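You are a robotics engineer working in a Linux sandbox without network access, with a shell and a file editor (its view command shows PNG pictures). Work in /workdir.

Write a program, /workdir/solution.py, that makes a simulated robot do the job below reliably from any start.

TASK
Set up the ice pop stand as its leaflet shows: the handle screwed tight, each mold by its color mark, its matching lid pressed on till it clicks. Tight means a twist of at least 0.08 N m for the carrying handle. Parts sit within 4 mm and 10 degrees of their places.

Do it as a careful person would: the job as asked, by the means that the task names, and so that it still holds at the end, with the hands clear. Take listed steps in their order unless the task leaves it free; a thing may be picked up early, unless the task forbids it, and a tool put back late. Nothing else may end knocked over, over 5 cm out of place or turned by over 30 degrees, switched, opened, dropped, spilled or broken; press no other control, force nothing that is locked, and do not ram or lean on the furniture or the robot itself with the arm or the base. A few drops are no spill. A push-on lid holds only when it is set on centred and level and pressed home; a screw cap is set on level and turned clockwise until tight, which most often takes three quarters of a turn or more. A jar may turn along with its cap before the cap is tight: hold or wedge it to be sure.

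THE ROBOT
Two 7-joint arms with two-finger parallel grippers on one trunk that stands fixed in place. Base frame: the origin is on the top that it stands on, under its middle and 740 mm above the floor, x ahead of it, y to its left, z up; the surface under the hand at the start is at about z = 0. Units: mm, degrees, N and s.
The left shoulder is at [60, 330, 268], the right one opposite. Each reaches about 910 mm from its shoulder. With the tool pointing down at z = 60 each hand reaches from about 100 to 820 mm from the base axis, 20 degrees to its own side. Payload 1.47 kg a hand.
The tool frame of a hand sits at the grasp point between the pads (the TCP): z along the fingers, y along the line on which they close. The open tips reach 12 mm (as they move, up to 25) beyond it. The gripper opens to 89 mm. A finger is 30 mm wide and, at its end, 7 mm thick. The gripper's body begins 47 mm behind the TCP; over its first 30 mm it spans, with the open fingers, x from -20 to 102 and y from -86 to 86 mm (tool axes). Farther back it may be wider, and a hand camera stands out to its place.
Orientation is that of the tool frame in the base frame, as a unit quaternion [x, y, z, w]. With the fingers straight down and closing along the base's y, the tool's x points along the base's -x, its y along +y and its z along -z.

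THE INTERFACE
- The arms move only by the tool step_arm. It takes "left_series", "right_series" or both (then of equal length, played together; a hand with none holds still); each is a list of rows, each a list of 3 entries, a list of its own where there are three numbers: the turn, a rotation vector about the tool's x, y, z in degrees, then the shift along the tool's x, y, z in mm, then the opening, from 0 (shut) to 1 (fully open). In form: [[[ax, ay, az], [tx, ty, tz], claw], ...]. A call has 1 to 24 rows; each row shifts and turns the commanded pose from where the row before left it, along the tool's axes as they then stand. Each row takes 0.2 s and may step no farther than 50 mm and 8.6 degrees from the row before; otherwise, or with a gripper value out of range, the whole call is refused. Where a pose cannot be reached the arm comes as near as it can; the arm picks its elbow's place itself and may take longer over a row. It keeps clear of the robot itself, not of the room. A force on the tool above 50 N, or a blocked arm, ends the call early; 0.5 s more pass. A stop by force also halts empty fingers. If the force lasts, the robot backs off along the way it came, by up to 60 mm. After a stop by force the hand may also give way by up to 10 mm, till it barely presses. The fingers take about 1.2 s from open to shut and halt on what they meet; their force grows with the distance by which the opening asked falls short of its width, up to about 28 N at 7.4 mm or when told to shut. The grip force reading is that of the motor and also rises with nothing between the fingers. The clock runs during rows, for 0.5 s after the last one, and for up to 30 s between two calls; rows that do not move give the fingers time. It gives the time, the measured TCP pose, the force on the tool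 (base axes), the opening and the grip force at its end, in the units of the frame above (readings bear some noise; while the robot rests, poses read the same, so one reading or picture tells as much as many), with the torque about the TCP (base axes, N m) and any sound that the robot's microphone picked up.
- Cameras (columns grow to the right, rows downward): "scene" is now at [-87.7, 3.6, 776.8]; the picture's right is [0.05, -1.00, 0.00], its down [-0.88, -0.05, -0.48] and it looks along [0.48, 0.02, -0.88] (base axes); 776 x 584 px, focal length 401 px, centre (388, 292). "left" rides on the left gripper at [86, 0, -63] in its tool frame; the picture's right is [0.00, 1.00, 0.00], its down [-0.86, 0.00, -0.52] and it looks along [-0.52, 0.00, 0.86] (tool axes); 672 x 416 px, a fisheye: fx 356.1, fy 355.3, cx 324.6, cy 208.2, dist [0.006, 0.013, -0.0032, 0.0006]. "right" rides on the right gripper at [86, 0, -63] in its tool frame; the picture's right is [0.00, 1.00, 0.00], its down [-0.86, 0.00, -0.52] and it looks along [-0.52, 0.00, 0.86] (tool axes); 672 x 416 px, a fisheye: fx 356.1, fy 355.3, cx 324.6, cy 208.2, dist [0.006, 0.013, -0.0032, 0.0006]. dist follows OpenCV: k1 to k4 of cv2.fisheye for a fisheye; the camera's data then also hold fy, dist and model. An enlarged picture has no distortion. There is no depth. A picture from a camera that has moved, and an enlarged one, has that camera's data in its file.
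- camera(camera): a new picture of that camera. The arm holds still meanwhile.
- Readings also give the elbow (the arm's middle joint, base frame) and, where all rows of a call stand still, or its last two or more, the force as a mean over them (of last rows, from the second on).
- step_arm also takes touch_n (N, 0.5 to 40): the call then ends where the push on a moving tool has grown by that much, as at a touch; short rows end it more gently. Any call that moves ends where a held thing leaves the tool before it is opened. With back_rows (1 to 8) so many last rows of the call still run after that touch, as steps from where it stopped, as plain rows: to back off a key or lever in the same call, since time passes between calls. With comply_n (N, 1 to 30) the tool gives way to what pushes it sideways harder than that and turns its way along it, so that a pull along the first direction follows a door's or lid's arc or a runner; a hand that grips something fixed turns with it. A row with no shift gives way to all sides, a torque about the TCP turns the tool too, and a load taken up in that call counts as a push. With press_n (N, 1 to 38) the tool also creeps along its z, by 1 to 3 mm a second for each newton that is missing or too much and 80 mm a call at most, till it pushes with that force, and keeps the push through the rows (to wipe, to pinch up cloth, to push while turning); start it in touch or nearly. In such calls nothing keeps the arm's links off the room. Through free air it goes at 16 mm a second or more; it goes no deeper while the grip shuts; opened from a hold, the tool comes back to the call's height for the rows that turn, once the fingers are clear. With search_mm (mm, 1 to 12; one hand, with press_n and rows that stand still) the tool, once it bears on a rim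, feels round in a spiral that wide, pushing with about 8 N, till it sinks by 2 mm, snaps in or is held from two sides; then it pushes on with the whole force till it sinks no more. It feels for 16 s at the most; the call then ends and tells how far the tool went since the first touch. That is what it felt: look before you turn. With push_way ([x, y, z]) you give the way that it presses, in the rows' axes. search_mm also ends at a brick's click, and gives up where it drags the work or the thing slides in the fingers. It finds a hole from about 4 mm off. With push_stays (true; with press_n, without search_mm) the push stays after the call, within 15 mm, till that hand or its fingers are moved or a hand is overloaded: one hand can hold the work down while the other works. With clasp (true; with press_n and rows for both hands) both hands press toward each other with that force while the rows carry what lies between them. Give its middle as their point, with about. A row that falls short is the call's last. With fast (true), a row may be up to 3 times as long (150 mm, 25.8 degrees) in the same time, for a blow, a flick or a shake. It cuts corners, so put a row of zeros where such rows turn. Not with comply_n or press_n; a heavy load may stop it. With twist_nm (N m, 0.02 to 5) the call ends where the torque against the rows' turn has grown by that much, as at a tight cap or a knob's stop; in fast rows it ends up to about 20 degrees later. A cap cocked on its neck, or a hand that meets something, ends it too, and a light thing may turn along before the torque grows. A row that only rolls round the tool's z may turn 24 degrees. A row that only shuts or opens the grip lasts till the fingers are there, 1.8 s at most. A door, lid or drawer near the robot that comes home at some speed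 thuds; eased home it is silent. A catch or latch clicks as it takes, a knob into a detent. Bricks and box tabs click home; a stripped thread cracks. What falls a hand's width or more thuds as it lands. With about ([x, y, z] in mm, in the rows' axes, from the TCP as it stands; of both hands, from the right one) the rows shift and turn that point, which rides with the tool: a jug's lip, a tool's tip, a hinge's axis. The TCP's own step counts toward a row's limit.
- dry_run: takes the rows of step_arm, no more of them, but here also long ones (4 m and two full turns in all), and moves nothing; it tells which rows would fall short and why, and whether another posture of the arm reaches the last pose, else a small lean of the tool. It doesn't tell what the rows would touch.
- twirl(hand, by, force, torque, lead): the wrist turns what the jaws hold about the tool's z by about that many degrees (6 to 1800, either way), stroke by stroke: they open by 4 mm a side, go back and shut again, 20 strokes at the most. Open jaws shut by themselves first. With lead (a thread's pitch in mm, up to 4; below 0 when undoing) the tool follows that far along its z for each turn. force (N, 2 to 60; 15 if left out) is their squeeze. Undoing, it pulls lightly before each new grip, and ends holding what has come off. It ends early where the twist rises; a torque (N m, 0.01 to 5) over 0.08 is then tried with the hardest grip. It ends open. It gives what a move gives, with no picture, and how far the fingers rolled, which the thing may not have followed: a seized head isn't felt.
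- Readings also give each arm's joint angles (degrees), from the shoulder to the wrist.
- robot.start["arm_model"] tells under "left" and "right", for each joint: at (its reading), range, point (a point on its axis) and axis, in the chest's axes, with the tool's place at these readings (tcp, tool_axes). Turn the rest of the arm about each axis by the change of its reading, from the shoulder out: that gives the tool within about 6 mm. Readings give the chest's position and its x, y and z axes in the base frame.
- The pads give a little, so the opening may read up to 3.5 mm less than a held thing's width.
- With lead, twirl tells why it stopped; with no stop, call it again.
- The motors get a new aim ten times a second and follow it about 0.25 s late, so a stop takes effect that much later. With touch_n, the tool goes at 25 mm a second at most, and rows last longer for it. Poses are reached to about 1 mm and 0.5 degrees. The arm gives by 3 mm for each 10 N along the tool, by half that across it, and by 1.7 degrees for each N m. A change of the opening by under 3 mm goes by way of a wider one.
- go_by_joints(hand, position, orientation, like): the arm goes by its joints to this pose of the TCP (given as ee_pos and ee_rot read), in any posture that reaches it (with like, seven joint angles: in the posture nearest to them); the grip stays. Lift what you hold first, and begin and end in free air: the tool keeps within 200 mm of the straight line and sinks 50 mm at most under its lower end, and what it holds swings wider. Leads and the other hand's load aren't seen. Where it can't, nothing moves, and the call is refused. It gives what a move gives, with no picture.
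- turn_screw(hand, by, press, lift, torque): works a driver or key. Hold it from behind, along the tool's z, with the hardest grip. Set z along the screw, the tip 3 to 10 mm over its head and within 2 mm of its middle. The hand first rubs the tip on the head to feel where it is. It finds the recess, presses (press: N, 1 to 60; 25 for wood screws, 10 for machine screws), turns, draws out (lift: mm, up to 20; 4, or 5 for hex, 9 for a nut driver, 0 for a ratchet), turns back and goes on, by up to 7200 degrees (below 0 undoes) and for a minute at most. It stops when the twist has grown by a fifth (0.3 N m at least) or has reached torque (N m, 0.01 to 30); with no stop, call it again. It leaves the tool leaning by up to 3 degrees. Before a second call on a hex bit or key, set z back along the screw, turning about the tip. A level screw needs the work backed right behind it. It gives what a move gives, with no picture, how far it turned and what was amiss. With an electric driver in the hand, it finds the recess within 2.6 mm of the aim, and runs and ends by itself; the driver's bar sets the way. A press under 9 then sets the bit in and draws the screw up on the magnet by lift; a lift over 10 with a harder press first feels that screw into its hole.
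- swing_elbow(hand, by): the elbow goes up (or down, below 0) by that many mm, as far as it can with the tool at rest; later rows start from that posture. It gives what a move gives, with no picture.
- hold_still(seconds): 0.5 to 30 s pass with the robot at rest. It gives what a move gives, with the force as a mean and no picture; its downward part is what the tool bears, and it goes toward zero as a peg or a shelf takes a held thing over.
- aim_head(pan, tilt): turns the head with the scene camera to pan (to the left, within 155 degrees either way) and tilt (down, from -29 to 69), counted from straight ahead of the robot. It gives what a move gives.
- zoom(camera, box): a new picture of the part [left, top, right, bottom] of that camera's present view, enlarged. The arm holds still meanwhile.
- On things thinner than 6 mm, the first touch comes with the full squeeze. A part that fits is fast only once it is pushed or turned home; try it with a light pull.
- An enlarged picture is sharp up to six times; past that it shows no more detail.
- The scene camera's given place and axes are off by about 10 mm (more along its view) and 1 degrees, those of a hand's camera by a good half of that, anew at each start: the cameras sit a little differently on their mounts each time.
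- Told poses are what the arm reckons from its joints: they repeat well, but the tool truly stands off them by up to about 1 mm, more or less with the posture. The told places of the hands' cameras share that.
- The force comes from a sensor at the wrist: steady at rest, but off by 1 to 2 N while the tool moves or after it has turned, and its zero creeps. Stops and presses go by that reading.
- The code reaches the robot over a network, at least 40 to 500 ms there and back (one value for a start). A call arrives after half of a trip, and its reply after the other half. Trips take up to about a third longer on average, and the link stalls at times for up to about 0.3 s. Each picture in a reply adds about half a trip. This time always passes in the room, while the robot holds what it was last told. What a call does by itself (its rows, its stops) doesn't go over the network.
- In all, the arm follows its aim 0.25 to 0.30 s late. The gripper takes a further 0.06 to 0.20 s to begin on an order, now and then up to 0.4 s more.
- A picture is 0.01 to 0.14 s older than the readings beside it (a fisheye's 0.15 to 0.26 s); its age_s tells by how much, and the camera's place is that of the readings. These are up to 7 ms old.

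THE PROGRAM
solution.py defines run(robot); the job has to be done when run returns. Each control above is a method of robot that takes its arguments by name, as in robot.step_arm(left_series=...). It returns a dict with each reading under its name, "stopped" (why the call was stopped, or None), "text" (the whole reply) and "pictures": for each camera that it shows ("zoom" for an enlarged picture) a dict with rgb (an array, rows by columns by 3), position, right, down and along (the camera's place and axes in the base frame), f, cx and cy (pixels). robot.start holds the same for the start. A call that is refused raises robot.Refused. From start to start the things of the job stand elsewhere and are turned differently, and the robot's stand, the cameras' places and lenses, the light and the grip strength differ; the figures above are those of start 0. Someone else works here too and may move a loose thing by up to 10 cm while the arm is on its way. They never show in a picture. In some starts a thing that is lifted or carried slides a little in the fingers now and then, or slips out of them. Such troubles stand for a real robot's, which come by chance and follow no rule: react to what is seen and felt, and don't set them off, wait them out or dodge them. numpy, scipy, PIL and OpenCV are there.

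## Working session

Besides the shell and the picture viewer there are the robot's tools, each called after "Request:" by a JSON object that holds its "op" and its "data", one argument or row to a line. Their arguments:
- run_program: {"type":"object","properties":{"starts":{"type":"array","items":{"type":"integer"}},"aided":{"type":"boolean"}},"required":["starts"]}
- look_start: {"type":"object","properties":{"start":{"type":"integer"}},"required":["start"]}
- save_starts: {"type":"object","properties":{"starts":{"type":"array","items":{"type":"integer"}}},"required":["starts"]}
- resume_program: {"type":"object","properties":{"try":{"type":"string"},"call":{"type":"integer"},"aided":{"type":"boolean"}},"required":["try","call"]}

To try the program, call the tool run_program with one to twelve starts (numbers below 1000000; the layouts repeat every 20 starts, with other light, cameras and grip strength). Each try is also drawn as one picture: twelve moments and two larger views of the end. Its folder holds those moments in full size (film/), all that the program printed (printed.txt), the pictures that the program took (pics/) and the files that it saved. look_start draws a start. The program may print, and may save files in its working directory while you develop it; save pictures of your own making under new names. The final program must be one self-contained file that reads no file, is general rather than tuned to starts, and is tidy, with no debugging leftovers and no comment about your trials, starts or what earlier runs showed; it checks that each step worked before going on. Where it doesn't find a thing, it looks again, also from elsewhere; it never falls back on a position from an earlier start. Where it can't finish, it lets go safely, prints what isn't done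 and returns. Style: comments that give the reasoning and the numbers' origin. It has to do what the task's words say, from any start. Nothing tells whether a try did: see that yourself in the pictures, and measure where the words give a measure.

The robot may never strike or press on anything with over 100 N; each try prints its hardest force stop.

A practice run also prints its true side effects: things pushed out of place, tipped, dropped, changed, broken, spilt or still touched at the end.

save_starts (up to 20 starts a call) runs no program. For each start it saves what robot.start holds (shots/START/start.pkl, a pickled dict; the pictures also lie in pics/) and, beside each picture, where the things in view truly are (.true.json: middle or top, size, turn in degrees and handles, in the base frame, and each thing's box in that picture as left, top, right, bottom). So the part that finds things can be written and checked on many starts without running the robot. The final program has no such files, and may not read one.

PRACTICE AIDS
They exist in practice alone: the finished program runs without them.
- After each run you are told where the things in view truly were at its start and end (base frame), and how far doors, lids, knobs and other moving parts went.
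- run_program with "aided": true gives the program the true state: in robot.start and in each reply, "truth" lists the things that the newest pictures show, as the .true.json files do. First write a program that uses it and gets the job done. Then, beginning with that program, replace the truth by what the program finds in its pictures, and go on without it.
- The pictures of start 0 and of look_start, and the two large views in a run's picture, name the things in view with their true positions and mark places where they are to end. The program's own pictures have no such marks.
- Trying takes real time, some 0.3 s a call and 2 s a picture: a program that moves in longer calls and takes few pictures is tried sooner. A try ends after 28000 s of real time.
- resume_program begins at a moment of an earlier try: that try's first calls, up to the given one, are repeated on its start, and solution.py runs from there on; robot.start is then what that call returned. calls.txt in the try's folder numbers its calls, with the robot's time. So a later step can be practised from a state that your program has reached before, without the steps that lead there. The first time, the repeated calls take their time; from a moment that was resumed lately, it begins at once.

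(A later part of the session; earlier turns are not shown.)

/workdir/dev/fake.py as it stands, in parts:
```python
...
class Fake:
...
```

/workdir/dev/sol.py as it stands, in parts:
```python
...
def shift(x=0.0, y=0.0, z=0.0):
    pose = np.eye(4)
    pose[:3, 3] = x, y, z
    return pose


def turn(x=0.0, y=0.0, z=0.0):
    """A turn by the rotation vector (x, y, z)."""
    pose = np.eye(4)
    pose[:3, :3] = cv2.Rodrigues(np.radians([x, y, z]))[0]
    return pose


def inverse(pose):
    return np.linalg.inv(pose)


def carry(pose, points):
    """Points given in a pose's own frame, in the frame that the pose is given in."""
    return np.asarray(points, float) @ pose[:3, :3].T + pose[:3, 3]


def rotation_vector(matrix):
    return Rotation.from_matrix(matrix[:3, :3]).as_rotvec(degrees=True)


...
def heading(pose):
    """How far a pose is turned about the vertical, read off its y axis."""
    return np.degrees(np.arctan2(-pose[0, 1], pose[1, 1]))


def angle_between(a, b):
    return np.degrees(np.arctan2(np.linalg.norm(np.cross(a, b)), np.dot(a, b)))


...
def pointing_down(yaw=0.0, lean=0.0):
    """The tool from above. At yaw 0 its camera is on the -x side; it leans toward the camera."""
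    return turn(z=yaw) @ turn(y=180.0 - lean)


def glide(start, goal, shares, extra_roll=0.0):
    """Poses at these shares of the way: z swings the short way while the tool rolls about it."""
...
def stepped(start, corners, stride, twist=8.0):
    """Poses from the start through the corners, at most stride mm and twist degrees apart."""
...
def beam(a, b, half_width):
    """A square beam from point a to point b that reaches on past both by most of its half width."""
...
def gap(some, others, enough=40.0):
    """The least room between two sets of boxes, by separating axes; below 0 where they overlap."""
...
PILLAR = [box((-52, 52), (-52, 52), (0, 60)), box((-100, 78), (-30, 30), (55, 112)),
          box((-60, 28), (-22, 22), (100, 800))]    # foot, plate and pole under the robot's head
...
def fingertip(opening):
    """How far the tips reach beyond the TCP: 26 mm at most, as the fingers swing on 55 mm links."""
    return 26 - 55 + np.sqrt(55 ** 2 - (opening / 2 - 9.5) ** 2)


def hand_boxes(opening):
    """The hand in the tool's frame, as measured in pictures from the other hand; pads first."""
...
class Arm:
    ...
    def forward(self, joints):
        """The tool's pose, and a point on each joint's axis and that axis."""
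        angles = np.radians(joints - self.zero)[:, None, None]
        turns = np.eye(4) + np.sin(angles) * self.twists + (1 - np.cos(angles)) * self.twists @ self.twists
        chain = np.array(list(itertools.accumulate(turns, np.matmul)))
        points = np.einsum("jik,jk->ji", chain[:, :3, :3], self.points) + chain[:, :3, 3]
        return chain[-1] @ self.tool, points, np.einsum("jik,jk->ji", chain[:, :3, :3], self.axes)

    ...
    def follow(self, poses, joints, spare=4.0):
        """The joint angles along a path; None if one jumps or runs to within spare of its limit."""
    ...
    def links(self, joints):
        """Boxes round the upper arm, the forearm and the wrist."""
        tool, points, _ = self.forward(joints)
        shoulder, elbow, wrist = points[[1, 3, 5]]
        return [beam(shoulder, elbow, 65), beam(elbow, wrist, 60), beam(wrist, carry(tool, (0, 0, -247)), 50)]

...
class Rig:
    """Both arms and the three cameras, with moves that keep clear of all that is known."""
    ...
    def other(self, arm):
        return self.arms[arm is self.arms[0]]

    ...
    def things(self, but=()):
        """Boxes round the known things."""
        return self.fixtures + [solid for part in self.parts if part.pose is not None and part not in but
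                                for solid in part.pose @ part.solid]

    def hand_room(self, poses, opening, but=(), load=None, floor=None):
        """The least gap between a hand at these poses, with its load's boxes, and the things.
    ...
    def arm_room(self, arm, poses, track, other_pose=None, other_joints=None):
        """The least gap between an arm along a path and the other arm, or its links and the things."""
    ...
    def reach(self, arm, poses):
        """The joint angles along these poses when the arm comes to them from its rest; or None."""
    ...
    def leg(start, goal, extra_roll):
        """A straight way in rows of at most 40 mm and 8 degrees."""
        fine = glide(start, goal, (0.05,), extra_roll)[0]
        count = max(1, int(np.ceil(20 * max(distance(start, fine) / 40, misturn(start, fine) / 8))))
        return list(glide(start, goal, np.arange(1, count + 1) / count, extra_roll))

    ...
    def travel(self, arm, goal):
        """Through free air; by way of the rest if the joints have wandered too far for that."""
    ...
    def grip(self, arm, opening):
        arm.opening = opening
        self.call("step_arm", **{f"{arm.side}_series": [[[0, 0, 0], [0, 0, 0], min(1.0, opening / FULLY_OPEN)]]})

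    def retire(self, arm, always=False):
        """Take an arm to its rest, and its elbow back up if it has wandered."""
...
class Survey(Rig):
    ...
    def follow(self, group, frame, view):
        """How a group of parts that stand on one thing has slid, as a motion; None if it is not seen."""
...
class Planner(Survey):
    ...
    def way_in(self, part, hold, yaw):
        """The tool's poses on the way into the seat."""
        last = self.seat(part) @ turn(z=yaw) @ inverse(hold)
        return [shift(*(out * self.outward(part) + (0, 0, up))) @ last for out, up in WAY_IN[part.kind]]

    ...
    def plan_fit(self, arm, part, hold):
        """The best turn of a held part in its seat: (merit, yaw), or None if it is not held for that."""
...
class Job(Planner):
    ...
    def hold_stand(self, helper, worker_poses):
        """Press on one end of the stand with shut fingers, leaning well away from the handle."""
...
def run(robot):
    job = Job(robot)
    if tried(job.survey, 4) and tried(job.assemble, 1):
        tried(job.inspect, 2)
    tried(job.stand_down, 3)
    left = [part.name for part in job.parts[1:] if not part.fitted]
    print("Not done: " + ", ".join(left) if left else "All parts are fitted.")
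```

```bash
cd /workdir && grep -n -B12 "no clear way" runs/017_start109/printed.txt | head -60 | cut -c1-220; echo ------; grep -n -B10 -m2 "fell short" runs/017_start107/printed.txt | cut -c1-260
```

```text
28-   fit24 lid green v9(s9) s0.78 [308.6  83.2  79.8] h-0 err[-1.4  0.2 -0.2] tilt 0/0 0.4s
29-   fit25 mold yellow v9(s9) s0.76 [262.6 203.8  21.7] h0 err[-1.9  0.  -0.3] tilt 89/89 0.8s
30-   fit26 mold blue v9(s9) s0.65 [312.  291.6  21.2] h1 err[-1.6  2.1 -0.8] tilt 89/89 0.7s
31-   fit27 mold pink v9(s9) s0.72 [ 226.1 -264.8   22.1] h3 err[-0.5  1.1  0. ] tilt 89/89 0.9s
32-   fit28 mold purple v9(s9) s0.79 [137.5 202.   22.1] h0 err[-2.  -0.8  0. ] tilt 89/89 0.8s
33-   fit29 mold black v9(s9) s0.82 [ 137.4 -184.1   21.7] h3 err[-0.2  0.  -0.4] tilt 89/89 0.9s
34-   fit30 mold green v9(s9) s0.69 [197.  287.6  22.6] h1 err[-1.5 -0.9  0.5] tilt 89/89 0.9s
35-   fit31 handle None v9(s9) s0.83 [ 342.3 -213.3    9.5] h0 err[ 0.3 -0.4 -1. ] tilt 0/0 1.0s
36-[30 t65] pick handle
37-   fit32 handle None v10(r1) s0.99 [ 342.2 -213.4    9.5] h1 err[ 0.2 -0.5 -1. ] tilt 0/0 0.1s
38-   fit33 handle None v11(r1) s0.96 [ 342.2 -213.4    9.6] h1 err[ 0.2 -0.4 -0.9] tilt 0/0 0.1s
39-[38 t96] hold_stand left 
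40:Trouble: the left arm has no clear way.
--
47-   fit39 mold blue v12(s1) s0.70 [311.2 288.9  21.2] h-1 err[-2.3 -1.8 -0.9] tilt 89/89 0.1s
48-   fit40 mold pink v12(s1) s0.78 [ 225.  -264.6   22. ] h3 err[-1.6  1.6  0. ] tilt 89/89 0.0s
49-   fit41 mold purple v12(s1) s0.81 [138.  200.7  22.1] h1 err[-1.5 -1.5 -0. ] tilt 89/89 0.0s
50-   fit42 mold black v12(s1) s1.00 [ 136.8 -183.6   21.6] h3 err[-0.7  0.5 -0.4] tilt 89/89 0.0s
51-   fit43 mold green v12(s1) s0.91 [196.8 287.9  22.6] h1 err[-1.7 -0.7  0.5] tilt 89/89 0.0s
52-   fit44 lid yellow v12(s1) s0.93 [376.5  82.7  79.3] h-0 err[-1.4 -0.3 -0.7] tilt 0/0 0.0s
53-   fit45 lid blue v12(s1) s0.88 [376.  -68.3  79.3] h1 err[-1.9  0.7 -0.7] tilt 0/0 0.0s
54-   fit46 lid pink v12(s1) s0.88 [309.1   6.9  79.3] h-0 err[-1.  -0.1 -0.7] tilt 0/0 0.0s
55-   fit47 lid purple v12(s1) s0.90 [376.1   7.4  79.3] h-0 err[-1.8  0.4 -0.7] tilt 0/0 0.0s
56-   fit48 lid black v12(s1) s0.90 [308.8 -68.4  79.5] h0 err[-1.2  0.6 -0.5] tilt 1/0 0.0s
57-   fit49 lid green v12(s1) s0.90 [308.4  82.6  79.7] h1 err[-1.6 -0.3 -0.3] tilt 0/0 0.0s
58-[41 t104] hold_stand left 
59:Trouble: the left arm has no clear way.
--
67-   fit56 mold pink v13(s1) s0.70 [ 224.9 -264.5   22. ] h3 err[-1.6  1.6  0. ] tilt 89/89 0.0s
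68-   fit57 mold pink v13(s1) s0.78 [ 225.  -264.9   22. ] h3 err[-1.6  1.5 -0. ] tilt 89/89 0.1s
69-   fit58 mold purple v13(s1) s0.81 [138.  200.6  22.1] h1 err[-1.5 -1.6 -0. ] tilt 89/89 0.0s
70-   fit59 mold black v13(s1) s1.00 [ 136.8 -183.6   21.6] h3 err[-0.7  0.5 -0.4] tilt 89/89 0.0s
71-   fit60 mold green v13(s1) s0.91 [196.8 287.9  22.6] h1 err[-1.7 -0.7  0.5] tilt 89/89 0.0s
72-   fit61 lid yellow v13(s1) s0.93 [376.6  82.7  79.1] h-0 err[-1.3 -0.3 -0.9] tilt 0/0 0.0s
73-   fit62 lid blue v13(s1) s0.88 [376.2 -68.3  79.2] h1 err[-1.8  0.7 -0.8] tilt 0/0 0.0s
74-   fit63 lid pink v13(s1) s0.88 [309.2   6.9  79.1] h-0 err[-0.9 -0.1 -0.9] tilt 0/0 0.0s
75-   fit64 lid purple v13(s1) s0.88 [376.2   7.4  79.2] h-0 err[-1.7  0.4 -0.8] tilt 0/0 0.0s
76-   fit65 lid black v13(s1) s0.90 [308.9 -68.4  79.3] h0 err[-1.1  0.6 -0.7] tilt 1/0 0.0s
77-   fit66 lid green v13(s1) s0.90 [308.4  82.7  79.6] h1 err[-1.6 -0.3 -0.4] tilt 0/0 0.0s
78-[43 t106] hold_stand left 
79:Trouble: the left arm has no clear way.
--
93-   fit77 mold black v14(s1) s1.00 [ 136.8 -183.6   21.6] h3 err[-0.7  0.5 -0.4] tilt 89/89 0.0s
94-   fit78 mold green v14(s1) s0.91 [196.8 287.9  22.6] h1 err[-1.7 -0.7  0.5] tilt 89/89 0.0s
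95-   fit79 lid yellow v14(s1) s0.93 [376.7  82.7  79. ] h-0 err[-1.2 -0.3 -1. ] tilt 0/0 0.0s
96-   fit80 lid blue v14(s1) s0.88 [376.3 -68.3  79. ] h1 err[-1.7  0.7 -1. ] tilt 0/0 0.0s
97-   fit81 lid pink v14(s1) s0.88 [309.3   6.9  79. ] h-0 err[-0.7 -0.1 -1. ] tilt 0/0 0.0s
98-   fit82 lid purple v14(s1) s0.90 [376.4   7.4  79. ] h-0 err[-1.6  0.4 -1. ] tilt 0/0 0.0s
99-   fit83 lid black v14(s1) s0.90 [308.9 -68.4  79.2] h0 err[-1.   0.6 -0.8] tilt 1/0 0.0s
100-   fit84 lid green v14(s1) s0.90 [308.5  82.7  79.4] h1 err[-1.5 -0.3 -0.6] tilt 0/0 0.0s
101-[51 t129] pick handle
102-   fit85 handle None v15(r1) s0.98 [ 341.8 -214.7    9.5] h0 err[-0.1  0.2 -1. ] tilt 0/0 0.1s
103-   fit86 handle None v16(r1) s0.98 [ 341.5 -214.6    9.4] h1 err[-0.3  0.3 -1.1] tilt 0/0 0.1s
104-[59 t148] hold_stand left 
105:Trouble: the left arm has no clear way.
--
112-   fit92 mold blue v17(s1) s0.70 [311.2 288.9  21.2] h-1 err[-2.3 -1.8 -0.9] tilt 89/89 0.0s
113-   fit93 mold pink v17(s1) s0.76 [ 225.  -264.6   22. ] h3 err[-1.6  1.6  0. ] tilt 89/89 0.0s
114-   fit94 mold purple v17(s1) s0.81 [138.  200.7  22.1] h1 err[-1.5 -1.5 -0. ] tilt 89/89 0.0s
115-   fit95 mold black v17(s1) s1.00 [ 136.9 -183.6   21.6] h3 err[-0.7  0.5 -0.4] tilt 89/89 0.0s
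------
140-   fit109 mold black v57(r1) s0.80 [165.5 108.6 192. ] h-9 err[-0.1  0.2 -0.5] tilt 1/1 0.1s
141-   fit110 stand any v58(r1) s1.00 [199.6 103.   37.3] h-9 err[-0.4  0.  -0.2] tilt 0/0 0.2s
142-   fit111 mold black v58(r1) s0.80 [168.7 107.4 132.9] h-9 err[-0.3 -0.4  0.4] tilt 0/1 0.1s
143-   fit112 mold black v59(r1) s0.96 [168.5 108.4  92.7] h-9 err[-0.1 -0.1  0.2] tilt 1/0 0.1s
144-[213 t532] pick green mold
145-   fit113 mold green v60(l1) s1.00 [234.3 389.1  22.8] h1 err[0.8 0.9 0.7] tilt 89/89 0.2s
146-   fit114 mold green v61(l1) s1.00 [234.4 389.3  21.8] h1 err[ 0.9  1.1 -0.3] tilt 89/89 0.2s
147-[224 t556] hand_over left
148-   fit115 mold green v63(r2) s0.91 [319.9 104.2 233.3] h90 err[-0.1 -0.8  0.7] tilt 38/38 0.2s
149-   [238 t590] step_arm right [203.2 158.2 203.5] F[ 1.1 -1.   1.1] w45.5  right hand out of reach, approached as far as the arm can: row 4 (row 4: the arm would meet the other arm; short by 3.0 mm and 4.0 degrees)
150:Trouble: the right arm fell short: None.
--
154-   fit118 lid yellow v64(s1) s0.65 [426.6 182.2  79.6] h-1 err[-1.4 -0.8 -0.4] tilt 0/0 0.0s
155-   fit119 lid yellow v64(s1) s0.68 [426.3 182.1  79.6] h2 err[-1.6 -0.9 -0.4] tilt 0/0 0.1s
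156-   fit120 lid blue v64(s1) s0.68 [426.9  30.6  80. ] h0 err[-1.1 -0.4 -0. ] tilt 0/0 0.0s
157-   fit121 lid blue v64(s1) s0.70 [426.9  30.6  80. ] h-1 err[-1.1 -0.4 -0. ] tilt 0/0 0.1s
158-   fit122 lid pink v64(s1) s0.85 [359.3 106.8  79.6] h-1 err[-0.6 -0.3 -0.4] tilt 0/0 0.0s
159-   fit123 lid purple v64(s1) s0.68 [426.2 106.5  79.7] h0 err[-1.7 -0.5 -0.3] tilt 0/0 0.0s
160-   fit124 lid purple v64(s1) s0.70 [426.3 106.5  79.7] h-1 err[-1.7 -0.5 -0.3] tilt 0/0 0.1s
161-   fit125 lid black v64(s1) s0.90 [358.6  30.9  79.8] h-0 err[-1.3 -0.  -0.2] tilt 0/0 0.0s
162-   fit126 lid green v64(s1) s0.85 [359.2 182.5  79.4] h0 err[-0.7 -0.5 -0.6] tilt 1/0 0.0s
163-   [242 t602] step_arm right [174.3 175.2 346.9] F[ 2.3 -0.6  2.5] w45.5  right hand out of reach, approached as far as the arm can: row 19 (row 19: the arm would meet the other arm; short by 20.0 mm and 0.0 degrees)
164:Trouble: the right arm fell short: None.
```

```bash
cd /workdir && ls runs/017_start107; sed -n 1,12p runs/017_start107/calls.txt | cut -c1-250; cat dev/t1.py; cat dev/build.sh
```

```text
calls.txt
film
film.png
pics
printed.txt
solution.py
spy.pkl
1 1.3 s aim_head
2 1.4 s camera
3 2.3 s step_arm
4 3.1 s step_arm
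5 7.3 s step_arm
6 9.2 s go_by_joints
7 13.5 s step_arm
8 13.5 s zoom
9 20.5 s step_arm
10 20.6 s camera
11 24.3 s step_arm
12 24.4 s camera
import sys,pickle,json,time; sys.path.insert(0,'/workdir/dev')
from sol import *
np.set_printoptions(precision=2, suppress=True, linewidth=200)
def draw(view,shape,pose,im=None,s=2,floor=-np.inf,col=(0,255,0)):
    if im is None:
        im=view.picture['rgb'][:,:,::-1].copy(); im[view.hidden>0]//=2; im[view.hidden>0,0]+=60
        im=cv2.resize(im,None,fx=s,fy=s,interpolation=cv2.INTER_CUBIC)
    _,uv,n=outline(view,shape,pose,3.0,floor)
    for u in uv: cv2.circle(im,tuple(np.round((u*s-0.5)*8).astype(int)),4,col,-1,cv2.LINE_AA,3)
    return im
def crop(view,shape,pose,im,s=2,m=25):
    uv=view.project(carry(pose,np.concatenate(shape))); a=np.maximum(uv.min(0)-m,0)*s; b=(uv.max(0)+m)*s
    return im[int(a[1]):max(int(b[1]),int(a[1])+5),int(a[0]):max(int(b[0]),int(a[0])+5)]
def sheet(ims,cols,name,h=None):
    ims=[i if i.size else np.zeros((9,9,3),np.uint8) for i in ims]
    if h: ims=[cv2.resize(i,None,fx=h/max(i.shape[:2]),fy=h/max(i.shape[:2]),interpolation=cv2.INTER_AREA) for i in ims]
    H=max(i.shape[0] for i in ims); w=max(i.shape[1] for i in ims)
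    rows=-(-len(ims)//cols); out=np.zeros((rows*H,cols*w,3),np.uint8)
    for k,i in enumerate(ims): out[k//cols*H:k//cols*H+i.shape[0],k%cols*w:k%cols*w+i.shape[1]]=i
    cv2.imwrite(name,out)
#!/bin/bash
cd /workdir; cat src/*.py "$@" > solution.py; cat src/*.py > dev/sol.py; python3 -m py_compile solution.py
```

```bash
cd /workdir && grep -E "out of reach|fell short|refused" runs/017_start10[79]/printed.txt runs/017_start10[1235]/printed.txt | cut -c1-280; ls runs/017_start107/film
```

```text
runs/017_start107/printed.txt:   [238 t590] step_arm right [203.2 158.2 203.5] F[ 1.1 -1.   1.1] w45.5  right hand out of reach, approached as far as the arm can: row 4 (row 4: the arm would meet the other arm; short by 3.0 mm and 4.0 degrees)
runs/017_start107/printed.txt:Trouble: the right arm fell short: None.
runs/017_start107/printed.txt:   [242 t602] step_arm right [174.3 175.2 346.9] F[ 2.3 -0.6  2.5] w45.5  right hand out of reach, approached as far as the arm can: row 19 (row 19: the arm would meet the other arm; short by 20.0 mm and 0.0 degrees)
runs/017_start107/printed.txt:Trouble: the right arm fell short: None.
runs/017_start107/printed.txt:   [245 t613] step_arm right [173.7 175.6 348.4] F[ 1.9 -0.7  2.5] w45.5  right hand out of reach, approached as far as the arm can: row 18 (row 18: the arm would meet the other arm; short by 23.0 mm and 0.0 degrees)
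runs/017_start107/printed.txt:Trouble: the right arm fell short: None.
runs/017_start107/printed.txt:   [265 t671] step_arm right [171.4 173.9 344.5] F[-1.3 -0.2 -2.2] w45.5  right hand out of reach, approached as far as the arm can: row 19 (row 19: the arm would meet the other arm; short by 17.0 mm and 0.0 degrees)
runs/017_start107/printed.txt:Trouble: the right arm fell short: None.
runs/017_start107/printed.txt:   [268 t680] step_arm right [171.9 175.4 348.5] F[-1.6 -0.6 -2.3] w45.5  right hand out of reach, approached as far as the arm can: row 18 (row 18: the arm would meet the other arm; short by 24.0 mm and 0.0 degrees)
runs/017_start107/printed.txt:Trouble: the right arm fell short: None.
runs/017_start107/printed.txt:   [271 t690] step_arm right [173.1 175.1 346.2] F[-1.8 -0.4 -2.4] w45.5  right hand out of reach, approached as far as the arm can: row 19 (row 19: the arm would meet the other arm; short by 20.0 mm and 0.0 degrees)
runs/017_start107/printed.txt:Trouble: the right arm fell short: None.
runs/017_start107/printed.txt:   [290 t746] step_arm right [170.3 173.8 348. ] F[-0.7 -0.1 -2.1] w45.5  right hand out of reach, approached as far as the arm can: row 19 (row 19: the arm would meet the other arm; short by 26.0 mm and 0.0 degrees)
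runs/017_start107/printed.txt:Trouble: the right arm fell short: None.
runs/017_start107/printed.txt:   [293 t756] step_arm right [173.4 174.8 347.9] F[-0.5 -0.6 -2.4] w45.5  right hand out of reach, approached as far as the arm can: row 19 (row 19: the arm would meet the other arm; short by 23.0 mm and 0.0 degrees)
runs/017_start107/printed.txt:Trouble: the right arm fell short: None.
runs/017_start109/printed.txt:   [238 t551] step_arm left [ 179.5 -181.3  180.5] F[ 0.1  0.1 -0.2] w45.6  left hand out of reach, approached as far as the arm can: row 2 (row 2: the arm would meet the other arm; short by 4.0 mm and 0.0 degrees)
runs/017_start109/printed.txt:   [292 t680] step_arm right [108.2  98.4 302.2] F[-0.4 -0.2 -0.3] w58.0  right hand out of reach, approached as far as the arm can: row 15 (row 15: the arm would meet the other arm; short by 28.0 mm and 0.0 degrees)
runs/017_start109/printed.txt:Trouble: the right arm fell short: None.
runs/017_start109/printed.txt:   [302 t707] step_arm right [108.9  96.  299.5] F[-0.4 -0.3 -0.1] w58.0  right hand out of reach, approached as far as the arm can: row 14 (row 14: the arm would meet the other arm; short by 5.0 mm and 2.0 degrees)
runs/017_start109/printed.txt:Trouble: the right arm fell short: None.
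runs/017_start109/printed.txt:   [312 t734] step_arm right [109.4  95.  299.3] F[-0.2 -0.2 -0.6] w58.0  right hand out of reach, approached as far as the arm can: row 14 (row 14: the arm would meet the other arm; short by 5.0 mm and 2.0 degrees)
runs/017_start109/printed.txt:Trouble: the right arm fell short: None.
runs/017_start105/printed.txt:   [152 t403] step_arm left [204.6 183.9  54.2] F[ 0.1 -0.1  0.1] w56.5  left hand out of reach, approached as far as the arm can: row 9 (row 9: the arm would meet the robot's body; short by 4.0 mm and 0.0 degrees)
00_0s.png
01_21s.png
02_54s.png
03_95s.png
04_194s.png
05_242s.png
06_323s.png
07_403s.png
08_502s.png
09_625s.png
10_814s.png
11_963s.png
```

View /workdir/runs/017_start107/film.png

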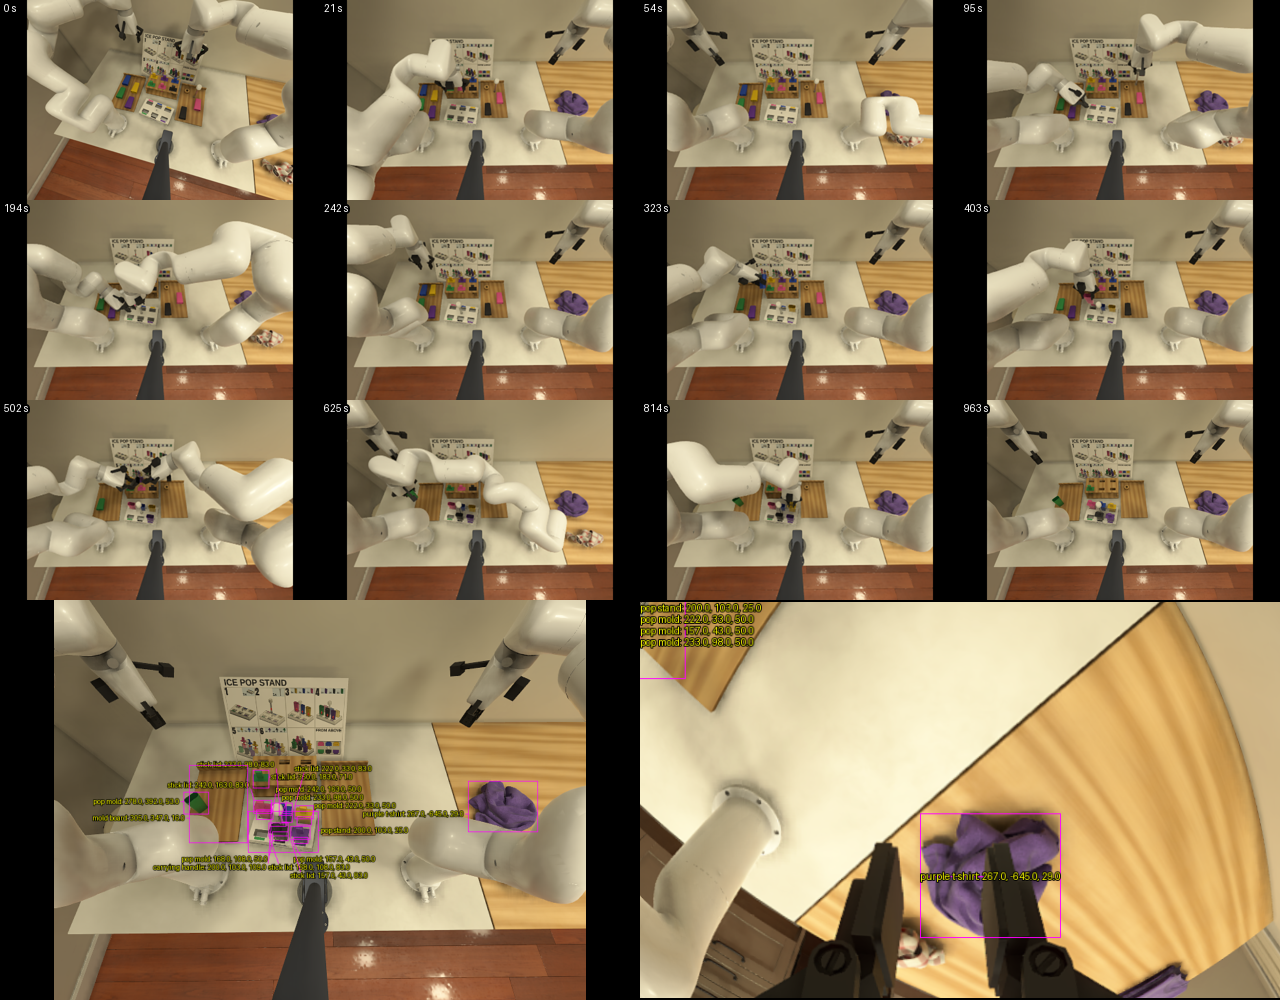

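```bash
cd /workdir && cat > dev/a1.py <<'EOF'
from fake import *
import glob
def load(run): return pickle.load(open(glob.glob(f'/workdir/runs/{run}*/spy.pkl')[0],'rb'))
def restored(run,call,cls=Job):
    n=int(run.split('start')[1])%20; f=Fake(n); job=cls(f); st=load(run)['ckpt'][call]
    for a in sorted(job.arms, key=lambda arm: -arm.sign * arm.pose[1, 3]): job.retire(a)
    for p,s in zip(job.parts,st['parts']): p.pose,p.fitted,p.home=s[0],s[1],s[-1]
    job.fixtures,job.seats=st['fixtures'],st['seats']; vars(job).update(st['extra'])
    return job,f,st
def seg(a0,a1,b0,b1):
    t=np.linspace(0,1,41)[:,None]; A=a0+t*(a1-a0); B=b0+t*(b1-b0)
    return np.linalg.norm(A[:,None]-B,axis=2).min()
def skel(arm,q):
    T,p,_=arm.forward(q); return [p[1]*(1,1,0),p[1],p[3],p[5],carry(T,(0,0,-247)),carry(T,(0,0,-60))]
if __name__=='__main__':
    D=load('017_start107'); print(sorted(D['ckpt']))
    job,f,st=restored('017_start107',239) if 239 in D['ckpt'] else restored('017_start107',238)
    L,R=job.arms; print(L.rest_joints,R.rest_joints); print(np.array(skel(L,L.rest_joints)))
    o,l,h=st['arms'][1]; part=job.parts[l]; print(part.name,h)
    m,yaw=job.plan_fit(R,part,h); way=job.way_in(part,h,yaw)
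    for pose in [shift(z=150)@way[0],way[0],way[-1]]:
        q=job.reach(R,[pose])[-1]; a=skel(L,L.rest_joints); b=skel(R,q); print(pose[:3,3],q); print(np.array(b))
        print(np.array([[seg(a[i],a[i+1],b[j],b[j+1]) for j in range(5)] for i in range(5)]).round())
        print(job.arm_room(R,[pose],[q]))
EOF
cd dev && python3 a1.py; python3 - <<'EOF'
import pickle,numpy as np
s=pickle.load(open('/workdir/shots/0/start.pkl','rb')); m=s['arm_model']['left']
for k,v in m.items(): print(k,np.round(v,2).tolist())
EOF
```

```text
[28, 36, 54, 62, 65, 73, 81, 100, 110, 129, 137, 157, 165, 185, 194, 213, 224, 239, 242, 252, 254, 265, 268, 278, 280, 290, 300, 318, 334, 349, 364, 382]
[-14.93 -24.8    0.12 125.8    0.06  79.01 -59.86] [-14.96 -24.84   0.09 125.82   0.03  79.02 -59.88]
[[ 59.87 330.12   0.  ]
 [ 59.87 330.12 268.  ]
 [-12.8  310.56 556.01]
 [326.48 400.51 566.79]
 [399.95 419.99 567.  ]
 [399.95 419.99 380.  ]]
green mold [[-0.97 -0.   -0.26 -1.02]
 [-0.    1.   -0.    0.  ]
 [ 0.26 -0.   -0.97  2.7 ]
 [ 0.    0.    0.    1.  ]]
[172.45 173.99 345.21] [ 28.35  16.1   66.07  88.42 -29.11  88.88 -75.7 ]
[[  60.13 -329.88    0.  ]
 [  60.13 -329.88  268.  ]
 [ 126.86 -239.26  543.58]
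 [ 116.92  108.87  588.85]
 [ 110.12  184.42  583.94]
 [ 157.37  176.46  403.18]]
[[660. 629. 394. 352. 227.]
 [659. 567. 242. 178. 178.]
 [706. 567. 230. 155. 155.]
 [833. 671. 360. 306. 300.]
 [831. 714. 421. 374. 344.]]
9.85711221933288
[172.45 173.99 195.21] [ 28.57  21.19  61.84 108.16 -36.12  68.49 -66.55]
[[  60.13 -329.88    0.  ]
 [  60.13 -329.88  268.  ]
 [ 151.27 -227.44  532.22]
 [ 128.3   111.12  441.72]
 [ 109.91  184.46  433.88]
 [ 157.16  176.51  253.13]]
[[660. 620. 288. 226. 177.]
 [659. 562. 235. 162. 162.]
 [706. 563. 257. 198. 198.]
 [833. 653. 372. 334. 334.]
 [831. 694. 411. 374. 359.]]
3.076526343699385
[176.4  173.38  98.21] [ 33.5   30.67  54.69 113.3  -47.46  59.52 -57.75]
[[  60.13 -329.88    0.  ]
 [  60.13 -329.88  268.  ]
 [ 182.85 -197.17  504.51]
 [ 142.99  114.4   347.41]
 [ 113.93  183.86  336.95]
 [ 161.21  175.91  156.2 ]]
[[660. 591. 244. 171. 164.]
 [659. 543. 234. 158. 158.]
 [706. 544. 312. 271. 271.]
 [833. 618. 405. 381. 381.]
 [831. 654. 401. 373. 373.]]
-16.03276073425215
at [39.06, -15.11, -14.41, 125.01, -3.96, 69.59, -153.47]
range [[-175.0, 175.0], [-116.0, 118.0], [-175.0, 175.0], [-3.0, 181.0], [-175.0, 175.0], [-95.0, 178.0], [-175.0, 175.0]]
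point [[60.0, 330.0, 0.0], [60.0, 330.0, 0.0], [0.7, 378.1, 282.9], [47.1, 357.3, 296.2], [360.9, 206.8, 249.8], [360.9, 206.8, 249.8], [429.1, 172.8, 152.9]]
axis [[0.0, 0.0, -1.0], [0.63, 0.78, 0.0], [0.2, -0.16, -0.97], [0.42, 0.9, -0.06], [-0.84, 0.42, 0.35], [0.45, 0.89, 0.0], [-0.0, 0.0, 1.0]]Traceback (most recent call last):
  File "<stdin>", line 3, in <module>
    return _wrapfunc(a, 'round', decimals=decimals, out=out)
    return _wrapit(obj, method, *args, **kwds)
    result = getattr(arr, method)(*args, **kwds)
numpy._core._exceptions._UFuncOutputCastingError: Cannot cast ufunc 'multiply' output from dtype('float64') to dtype('bool') with casting rule 'same_kind'
```

```bash
cd /workdir && python3 - <<'EOF'
import json
for n in range(20):
    T=json.load(open(f'/workdir/shots/{n}/pics/000_scene.true.json'))['things']
    s=[t for t in T if t['name']=='pop stand'][0]; h=[t for t in T if t['name']=='carrying handle'][0]
    print(n,s['centre'][:2],s['yaw'],'handle',h['centre'][:2],[t['name'] for t in T if t['name'] not in ('pop stand','pop mold','stick lid','carrying handle','mold board','lid rack','leaflet')])
EOF
cat > dev/e9.py <<'EOF'

def run(robot):
    job = Rig(robot)
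    for arm in sorted(job.arms, key=lambda arm: -arm.sign * arm.pose[1, 3]):
        job.retire(arm)
    L, R = job.arms
    out = []
    def dry(arm, poses):
        rows, before = [], arm.pose
        for pose in poses:
            step = inverse(before) @ pose
            rows.append([rotation_vector(step).tolist(), step[:3, 3].tolist(), 0.5]); before = pose
        return robot.dry_run(**{arm.side + '_series': rows})
    import time, pickle
    t0 = time.time()
    for arm, target, starts in ((R, (60, 330), ((250, 100), (330, 250), (170, 60))), (L, (60, -330), ((250, -100),)), (L, (60, 330), ((250, 100), (330, 280))), (L, (0, 0), ((260, 60),))):
        for s in starts:
            for z, yaw, lean in ((100, 0, 15), (200, 0, 15), (330, 0, 15), (100, 180, 0), (40, 90, 0), (220, 270, 0), (220, 90, 20)):
                a = shift(*s, z) @ pointing_down(yaw * arm.sign, lean); b = shift(*target, z) @ pointing_down(yaw * arm.sign, lean)
                for extra in (0, 360, -360):
                    if arm.follow(job.leg(arm.rest, a, extra), arm.rest_joints): break
                else: continue
                poses = list(glide(arm.pose, a, (0.25, 0.5, 0.75, 1), extra)) + [b]
                r = dry(arm, poses)
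                out.append((arm.side, extra, a, b, r['text']))
    print(out[0][-1], list(r.keys()), len(out), time.time() - t0)
    pickle.dump(out, open('dry.pkl', 'wb'))
EOF
bash dev/build.sh dev/e9.py
```

```text
0 [240.0, -3.0] -94.0 handle [399.0, -214.0] ['ice pop leaflet']
1 [200.0, 13.0] 87.0 handle [393.0, -188.0] ['ice pop leaflet', 'handle board']
2 [303.0, 43.0] -90.0 handle [474.0, -166.0] ['handle board']
3 [253.0, 43.0] -90.0 handle [397.0, -130.0] ['handle board', 'ice pop leaflet']
4 [294.0, 1.0] 92.0 handle [444.0, -217.0] []
5 [203.0, -7.0] -90.0 handle [373.0, -150.0] ['handle board', 'ice pop leaflet']
6 [303.0, -7.0] -90.0 handle [466.0, -192.0] ['ice pop leaflet']
7 [200.0, 103.0] -98.0 handle [380.0, -125.0] ['handle board']
8 [293.0, 6.0] -89.0 handle [459.0, -168.0] ['handle board']
9 [203.0, -7.0] -90.0 handle [342.0, -213.0] ['ice pop leaflet']
10 [303.0, -7.0] -90.0 handle [445.0, -224.0] ['ice pop leaflet']
11 [303.0, -7.0] -90.0 handle [461.0, -133.0] ['handle board']
12 [203.0, -7.0] -90.0 handle [365.0, -135.0] ['ice pop leaflet']
13 [303.0, -7.0] -90.0 handle [456.0, -236.0] ['handle board']
14 [234.0, 4.0] -146.0 handle [437.0, -206.0] []
15 [203.0, -57.0] -90.0 handle [319.0, -227.0] ['ice pop leaflet', 'handle board']
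16 [298.0, 14.0] -91.0 handle [444.0, -223.0] ['handle board']
17 [290.0, -1.0] -94.0 handle [448.0, -171.0] ['handle board', 'ice pop leaflet']
18 [303.0, -7.0] -90.0 handle [452.0, -224.0] ['handle board']
19 [303.0, -7.0] -90.0 handle [419.0, -149.0] ['handle board']
```

Request:
{"op": "run_program", "data": {
  "starts": [7]
}}

```text
start 7: the program ran to its end; ended at 22 s after 51 calls; force stops 0; side effects: none; picture: runs/018_start7/film.png
truly, at the start (base frame, mm): pop stand middle [200.0, 103.0, 25.0], turned -98.0 degrees; pop mold middle [218.0, 302.0, 21.0], turned -89.0 degrees; pop mold middle [343.0, 305.0, 21.0], turned -89.0 degrees; pop mold middle [276.0, 389.0, 21.0], turned -89.0 degrees; pop mold middle [391.0, 392.0, 21.0], turned -89.0 degrees; pop mold middle [236.0, -70.0, 21.0], turned -90.0 degrees; pop mold middle [321.0, -156.0, 21.0], turned -90.0 degrees; stick lid middle [360.0, 183.0, 71.0], turned -90.0 degrees; stick lid middle [360.0, 107.0, 71.0], turned -90.0 degrees; stick lid middle [360.0, 31.0, 71.0], turned -90.0 degrees; stick lid middle [428.0, 183.0, 71.0], turned -90.0 degrees; stick lid middle [428.0, 107.0, 71.0], turned -90.0 degrees; stick lid middle [428.0, 31.0, 71.0], turned -90.0 degrees; carrying handle middle [380.0, -125.0, 82.0], turned -93.0 degrees; handle board middle [324.0, -113.0, 16.0], turned -90.0 degrees; lid rack middle [399.0, 107.0, 40.0], turned -90.0 degrees
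truly, at the end (base frame, mm): pop stand middle [200.0, 103.0, 25.0], turned -98.0 degrees; pop mold middle [218.0, 302.0, 21.0], turned -89.0 degrees; pop mold middle [343.0, 305.0, 21.0], turned -89.0 degrees; pop mold middle [276.0, 389.0, 21.0], turned -89.0 degrees; pop mold middle [391.0, 392.0, 21.0], turned -89.0 degrees; pop mold middle [236.0, -70.0, 21.0], turned -90.0 degrees; pop mold middle [321.0, -156.0, 21.0], turned -90.0 degrees; stick lid middle [360.0, 183.0, 71.0], turned -90.0 degrees; stick lid middle [360.0, 107.0, 71.0], turned -90.0 degrees; stick lid middle [360.0, 31.0, 71.0], turned -90.0 degrees; stick lid middle [428.0, 183.0, 71.0], turned -90.0 degrees; stick lid middle [428.0, 107.0, 71.0], turned -90.0 degrees; stick lid middle [428.0, 31.0, 71.0], turned -90.0 degrees; carrying handle middle [380.0, -125.0, 82.0], turned -93.0 degrees; mold board middle [305.0, 347.0, 16.0], turned -89.0 degrees; purple t-shirt middle [268.0, -645.0, 29.0], its own corners (two of the hem, then the upper outer ends) [[288.0, -596.0, 2.0], [283.0, -662.0, 1.0], [286.0, -728.0, 1.0], [230.0, -579.0, 1.0]], the middle of its top edge [257.0, -697.0, 24.0], 20% lying open
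right hand would fall short: row 5 (row 5: the arm would meet the other arm; short by 202.0 mm and 0.0 degrees; no clear posture reaches the last pose from here) ['stopped', 'text', 'left hand would fall short', 'pictures'] 45 41.26338720321655
```

```bash
cd /workdir/dev && cat > a2.py <<'EOF'
from a1 import *
import re
out=pickle.load(open('/workdir/runs/018_start7/dry.pkl','rb'))
f=Fake(7); job=Job(f)
for a in sorted(job.arms, key=lambda arm: -arm.sign * arm.pose[1, 3]): job.retire(a)
for side,extra,a,b,text in out:
    arm=job.arms[side=='right']; o=job.other(arm)
    m=re.findall(r'row (\d): ([^;]*); short by ([\d.]+) mm',text)
    if not m: print(side,a[:3,3],b[:3,3],text[:100]); continue
    row,why,sh=m[0]
    if row!='5': print(side,a[:3,3],'early',m[0]); continue
    d=b[:3,3]-a[:3,3]; L=np.linalg.norm(d); p=shift(*(d*(1-float(sh)/L)))@a
    tr=arm.follow(job.leg(arm.rest,a,extra),arm.rest_joints); tr=tr and arm.follow(stepped(a,[p],20),tr[-1],spare=0)
    if not tr: print('noik',why); continue
    A=skel(arm,tr[-1]); B=skel(o,o.joints)
    if 'other' in why: M=np.array([[seg(B[i],B[i+1],A[j],A[j+1]) for j in range(2,5)] for i in range(3)]); hb=gap(p@hand_boxes(44),[beam(B[0],B[1],1),beam(B[1],B[2],1)],300)
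    elif abs(b[1,3])>100: M=np.array([[seg(A[i],A[i+1],A[j],A[j+1]) for j in range(3,5)] for i in range(2)]); hb=gap(p@hand_boxes(44),[beam(A[0],A[1],1),beam(A[1],A[2],1)],300)
    else: M=np.array([[seg(np.array([-16,0,0]),np.array([-16,0,800]),A[j],A[j+1]) for j in range(2,5)]]); hb=gap(p@hand_boxes(44),PILLAR,300)
    print(side[0],p[:3,3].round(),f"yaw{heading(p):.0f} lean{angle_between(p[:3,2],(0,0,-1)):.0f}",why[-16:],M.round().astype(int).tolist(),f'hand {hb:.0f} J4 {tr[-1][3]:.0f}')
EOF
python3 a2.py
```

```text
r [189. 174. 100.] yaw-0 lean15 et the other arm [[256, 183, 176], [247, 172, 172], [324, 277, 277]] hand 99 J4 116
r [184. 180. 200.] yaw-0 lean15 et the other arm [[293, 235, 181], [242, 172, 172], [263, 200, 200]] hand 94 J4 109
r [179. 186. 330.] yaw-0 lean15 et the other arm [[378, 338, 214], [240, 179, 179], [228, 154, 154]] hand 85 J4 92
r [164. 204.  40.] yaw-90 lean0 et the other arm [[234, 164, 163], [234, 164, 163], [354, 311, 311]] hand 83 J4 109
r [178. 187. 220.] yaw90 lean0 et the other arm [[285, 272, 187], [213, 208, 187], [224, 193, 193]] hand 101 J4 100
r [192. 170. 220.] yaw-90 lean20 et the other arm [[291, 239, 189], [231, 185, 183], [197, 154, 154]] hand 91 J4 80
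r [241. 276. 100.] yaw-0 lean15 the robot's body [[553, 620], [351, 423]] hand 300 J4 86
r [264. 269. 200.] yaw-0 lean15 et the other arm [[265, 229, 190], [225, 185, 185], [208, 155, 155]] hand 73 J4 80
r [256. 272. 330.] yaw-0 lean15 et the other arm [[354, 333, 224], [231, 205, 205], [163, 90, 90]] hand 95 J4 58
r [180. 294. 100.] yaw-180 lean0 et the other arm [[188, 148, 125], [181, 139, 125], [256, 224, 224]] hand 63 J4 80
r [211. 285.  40.] yaw-90 lean0 the robot's body [[562, 633], [351, 422]] hand 300 J4 83
r [133. 150. 100.] yaw-0 lean15 et the other arm [[263, 193, 182], [250, 177, 177], [327, 281, 281]] hand 107 J4 122
r [144. 123. 200.] yaw-0 lean15 et the other arm [[332, 269, 216], [280, 205, 205], [303, 237, 237]] hand 134 J4 124
r [127. 165. 330.] yaw-0 lean15 et the other arm [[387, 343, 210], [237, 165, 165], [236, 160, 160]] hand 83 J4 97
r [132. 154. 100.] yaw-180 lean0 et the other arm [[248, 206, 190], [233, 194, 190], [313, 284, 284]] hand 103 J4 119
r [126. 168.  40.] yaw-90 lean0 et the other arm [[252, 176, 175], [252, 176, 175], [370, 323, 323]] hand 53 J4 119
r [132. 153. 220.] yaw90 lean0 et the other arm [[299, 276, 192], [219, 203, 192], [237, 211, 211]] hand 120 J4 108
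r [148. 113. 220.] yaw-90 lean20 et the other arm [[308, 243, 207], [241, 179, 179], [236, 185, 185]] hand 80 J4 99
l [ 188. -175.  100.] yaw-0 lean15 et the other arm [[255, 182, 174], [246, 171, 171], [323, 276, 276]] hand 98 J4 116
l [ 185. -178.  200.] yaw-0 lean15 et the other arm [[295, 236, 184], [245, 174, 174], [266, 203, 203]] hand 96 J4 110
l [ 178. -187.  330.] yaw-0 lean15 et the other arm [[377, 337, 212], [238, 177, 177], [226, 152, 152]] hand 83 J4 91
l [ 163. -205.   40.] yaw90 lean0 et the other arm [[232, 163, 162], [232, 163, 162], [353, 311, 311]] hand 82 J4 109
l [ 178. -187.  220.] yaw-90 lean0 et the other arm [[285, 272, 186], [213, 208, 186], [224, 193, 193]] hand 100 J4 100
l [ 192. -170.  220.] yaw90 lean20 et the other arm [[291, 238, 187], [230, 184, 182], [196, 153, 153]] hand 90 J4 80
noik joint 2, 4 at its end (1 is at the shoulder)
l [155. 215. 200.] yaw-0 lean15 the robot's body [[168, 137], [168, 137]] hand 63 J4 174
l [108. 272. 330.] yaw-0 lean15 the robot's body [[294, 137], [281, 137]] hand 45 J4 150
noik joint 2, 4 at its end (1 is at the shoulder)
noik joint 4 at its end (1 is at the shoulder)
l [146. 226. 220.] yaw-90 lean0 the robot's body [[223, 136], [222, 136]] hand 66 J4 164
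l [131. 244. 220.] yaw90 lean20 the robot's body [[237, 129], [235, 129]] hand 62 J4 161
l [319. 282. 100.] yaw-0 lean15 the robot's body [[164, 212], [164, 212]] hand 128 J4 175
l [252. 294. 200.] yaw-0 lean15 the robot's body [[164, 171], [164, 171]] hand 61 J4 175
l [100. 323. 330.] yaw-0 lean15 the robot's body [[297, 123], [283, 123]] hand 38 J4 149
noik joint 2, 4 at its end (1 is at the shoulder)
noik joint 2, 4 at its end (1 is at the shoulder)
l [205. 303. 220.] yaw-90 lean0 the robot's body [[218, 148], [217, 148]] hand 65 J4 165
l [200. 304. 220.] yaw90 lean20 the robot's body [[222, 148], [220, 148]] hand 67 J4 164
l [125.  29. 100.] yaw-0 lean15 the robot's body [[125, 82, 82]] hand -19 J4 161
l [101.  23. 200.] yaw-0 lean15 the robot's body [[104, 58, 58]] hand -41 J4 151
l [ 70.  16. 330.] yaw-0 lean15 the robot's body [[89, 29, 29]] hand -48 J4 130
l [ 53.  12. 100.] yaw180 lean0 the robot's body [[78, 63, 70]] hand -27 J4 154
l [111.  26.  40.] yaw90 lean0 the robot's body [[135, 127, 130]] hand -18 J4 161
l [ 56.  13. 220.] yaw-90 lean0 the robot's body [[60, 54, 73]] hand -23 J4 140
l [ 56.  13. 220.] yaw90 lean20 the robot's body [[43, 46, 72]] hand -35 J4 128
```

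```bash
cd /workdir/dev && cat > a3.py <<'EOF'
from a1 import *
job,f,st=restored('017_start109',38)
L,R=job.arms
o,l,h=st['arms'][1]; part=job.parts[l]; T=part.pose@inverse(h); job.travel(R,T); R.load,R.hold,R.held_width=part,h,32; job.grip(R,32)
orig=job.route
def route(arm,goal,wanted=18.):
    print('goal',goal[:3,3],goal[:3,2],job.reach(arm,[goal])[-1],'room',job.hand_room([goal],0))
    for height in (0,220,280,350):
      for extra in (0,360,-360):
        first=shift(z=max(0,height-arm.pose[2,3]))@arm.pose; last=shift(z=max(0,height-goal[2,3]))@goal
        poses=job.leg(first,last,extra)+stepped(last,[goal],30); tr=arm.follow(poses,arm.joints,spare=5.)
        if tr: print(height,extra,job.hand_room(poses,0),job.arm_room(arm,poses,tr),tr[-1], gap(np.array([arm.links(q) for q in tr]),job.things()))
    return orig(arm,goal,wanted)
job.route=route
m,yaw=job.plan_fit(R,part,h); last=job.way_in(part,h,yaw)[-1]
job.hold_stand(L,[last@turn(z=r) for r in range(0,360,15)])
EOF
python3 a3.py 2>&1 | cut -c1-200 | grep -v "^  "
```

```text
goal [203.28 -96.03 135.54] [-0.    0.77 -0.64] [-63.37 -71.24 105.3   71.21  32.38 119.54 132.45] room 40.0
0 0 40.0 -63.25679860051513 [-65.05 -66.19 112.29  71.87  27.24 116.93 136.47] 40.0
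220 0 40.0 -70.3232080472495 [-63.59 -70.49 106.32  71.28  31.63 119.14 133.04] 40.0
280 0 40.0 -108.98010549110691 [-62.9  -73.44 102.4   70.88  34.57 120.78 130.8 ] 40.0
goal [203.28 -96.03 135.54] [-0.    0.77 -0.64] [-63.37 -71.24 105.3   71.21  32.38 119.54 132.45] room 40.0
0 0 40.0 -61.12372018912818 [-63.37 -71.24 105.3   71.21  32.38 119.54 132.45] 40.0
220 0 40.0 -67.61590922185503 [-62.51 -75.78  99.36  70.54  36.88 122.15 129.08] 40.0
280 0 40.0 -105.65842563525503 [-62.21 -78.91  95.34  70.08  39.95 124.08 126.85] 40.0
Traceback (most recent call last):
sol.Trouble: the left arm has no clear way

During handling of the above exception, another exception occurred:

Traceback (most recent call last):
sol.Trouble: the left arm has no clear way
```

```bash
cd /workdir/dev && cat > a3.py <<'EOF'
from a1 import *
job,f,st=restored('017_start109',38)
L,R=job.arms
o,l,h=st['arms'][1]; part=job.parts[l]; T=part.pose@inverse(h); job.travel(R,T); R.load,R.hold,R.held_width=part,h,32; job.grip(R,32)
m,yaw=job.plan_fit(R,part,h); last=job.way_in(part,h,yaw)[-1]; W=[last@turn(z=r) for r in range(0,360,15)]
print(heading(last))
self=job
for end, yaw, lean, flip in itertools.product((1,), (0, 15,25,35, 50,-25, -50), (50, 42,35),(0,1)):
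    place = shift(0, 80 * end) @ turn(z=90 * end + yaw) @ pointing_down(0, -lean) @ shift(16, 0, -fingertip(0))
    if flip: place=place@shift(-16)@turn(z=180)@shift(-16)
    poses = [shift(z=up) @ self.stand.pose @ place for up in (70, 40, 0)]
    r1=self.hand_room(poses, 0, [self.stand, self.handle], floor=0); r2=gap(poses[-1] @ hand_boxes(0), np.array(W)[:, None] @ hand_boxes(48))
    tr=job.reach(L,poses)
    q=None
    for extra in (0,360,-360):
        t=L.follow(job.leg(L.rest,poses[0],extra)+poses[1:],L.rest_joints,spare=-50)
        if t: q=t[-1]; break
    print(yaw,lean,flip,f'{r1:.0f} {r2:.0f}',bool(tr),q if q is None else q.round())
EOF
python3 a3.py 2>&1 | cut -c1-200 | grep -v "^  "
```

```text
0.14964791097119595
0 50 0 24 27 False [  46.  -21.   -2.  178.  113.   36. -152.]
0 50 1 -12 40 False [ -7. -41.  61. 182. 119.  66.  44.]
0 42 0 24 7 False None
0 42 1 6 40 False [ -4. -52.  68. 180. 116.  65.  60.]
0 35 0 24 -11 False None
0 35 1 21 36 False [ -3. -58.  72. 177. 109.  65.  71.]
15 50 0 39 25 False None
15 50 1 -12 40 False [ 15. -56.  86. 187. 154.  53.  73.]
15 42 0 40 5 False None
15 42 1 5 40 False [ 14. -70.  92. 185. 139.  60.  94.]
15 35 0 40 -12 False None
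15 35 1 20 34 False [  9. -76.  87. 182. 123.  65. 101.]
25 50 0 39 21 False None
25 50 1 -13 40 False None
25 42 0 40 3 False None
25 42 1 5 40 False [ 26. -77. 109. 185. 146.  51. 121.]
25 35 0 40 -10 False None
25 35 1 20 30 False [ 19. -85.  99. 183. 128.  63. 124.]
35 50 0 39 19 False None
35 50 1 -12 40 False None
35 42 0 40 5 False None
35 42 1 5 40 False [ 36. -84. 123. 184. 142.  48. 150.]
35 35 0 40 -5 False None
35 35 1 20 24 False [ 28. -93. 109. 182. 127.  63. 147.]
50 50 0 39 17 False None
50 50 1 -12 40 False None
50 42 0 40 6 False None
50 42 1 6 37 False [ 48. -98. 131. 182. 126.  58. 188.]
50 35 0 40 -1 False None
50 35 1 21 15 False [  36. -104.  116.  180.  118.   69.  176.]
-25 50 0 5 20 True [  33.   -9.   -3.  168.   77.   51. -152.]
-25 50 1 -12 40 True [-10. -12.  41. 167.  81.  59.  26.]
-25 42 0 10 4 True [  37.  -14.    2.  169.   75.   43. -142.]
-25 42 1 5 40 True [-11. -22.  50. 168.  83.  58.  35.]
-25 35 0 15 -10 True [  39.  -17.    8.  169.   71.   37. -131.]
-25 35 1 11 30 True [-11. -30.  58. 168.  83.  58.  43.]
-50 50 0 -2 17 True [  25.    2.    4.  154.   54.   61. -154.]
-50 50 1 -12 40 True [ -7.   3.  36. 154.  53.  60.  26.]
-50 42 0 -2 6 True [  29.   -4.    6.  157.   53.   54. -148.]
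-50 42 1 -2 36 True [ -9.  -5.  44. 157.  56.  57.  31.]
-50 35 0 9 -1 True [  32.   -8.    8.  159.   51.   48. -141.]
-50 35 1 -2 14 True [-10. -12.  51. 158.  58.  55.  34.]
```

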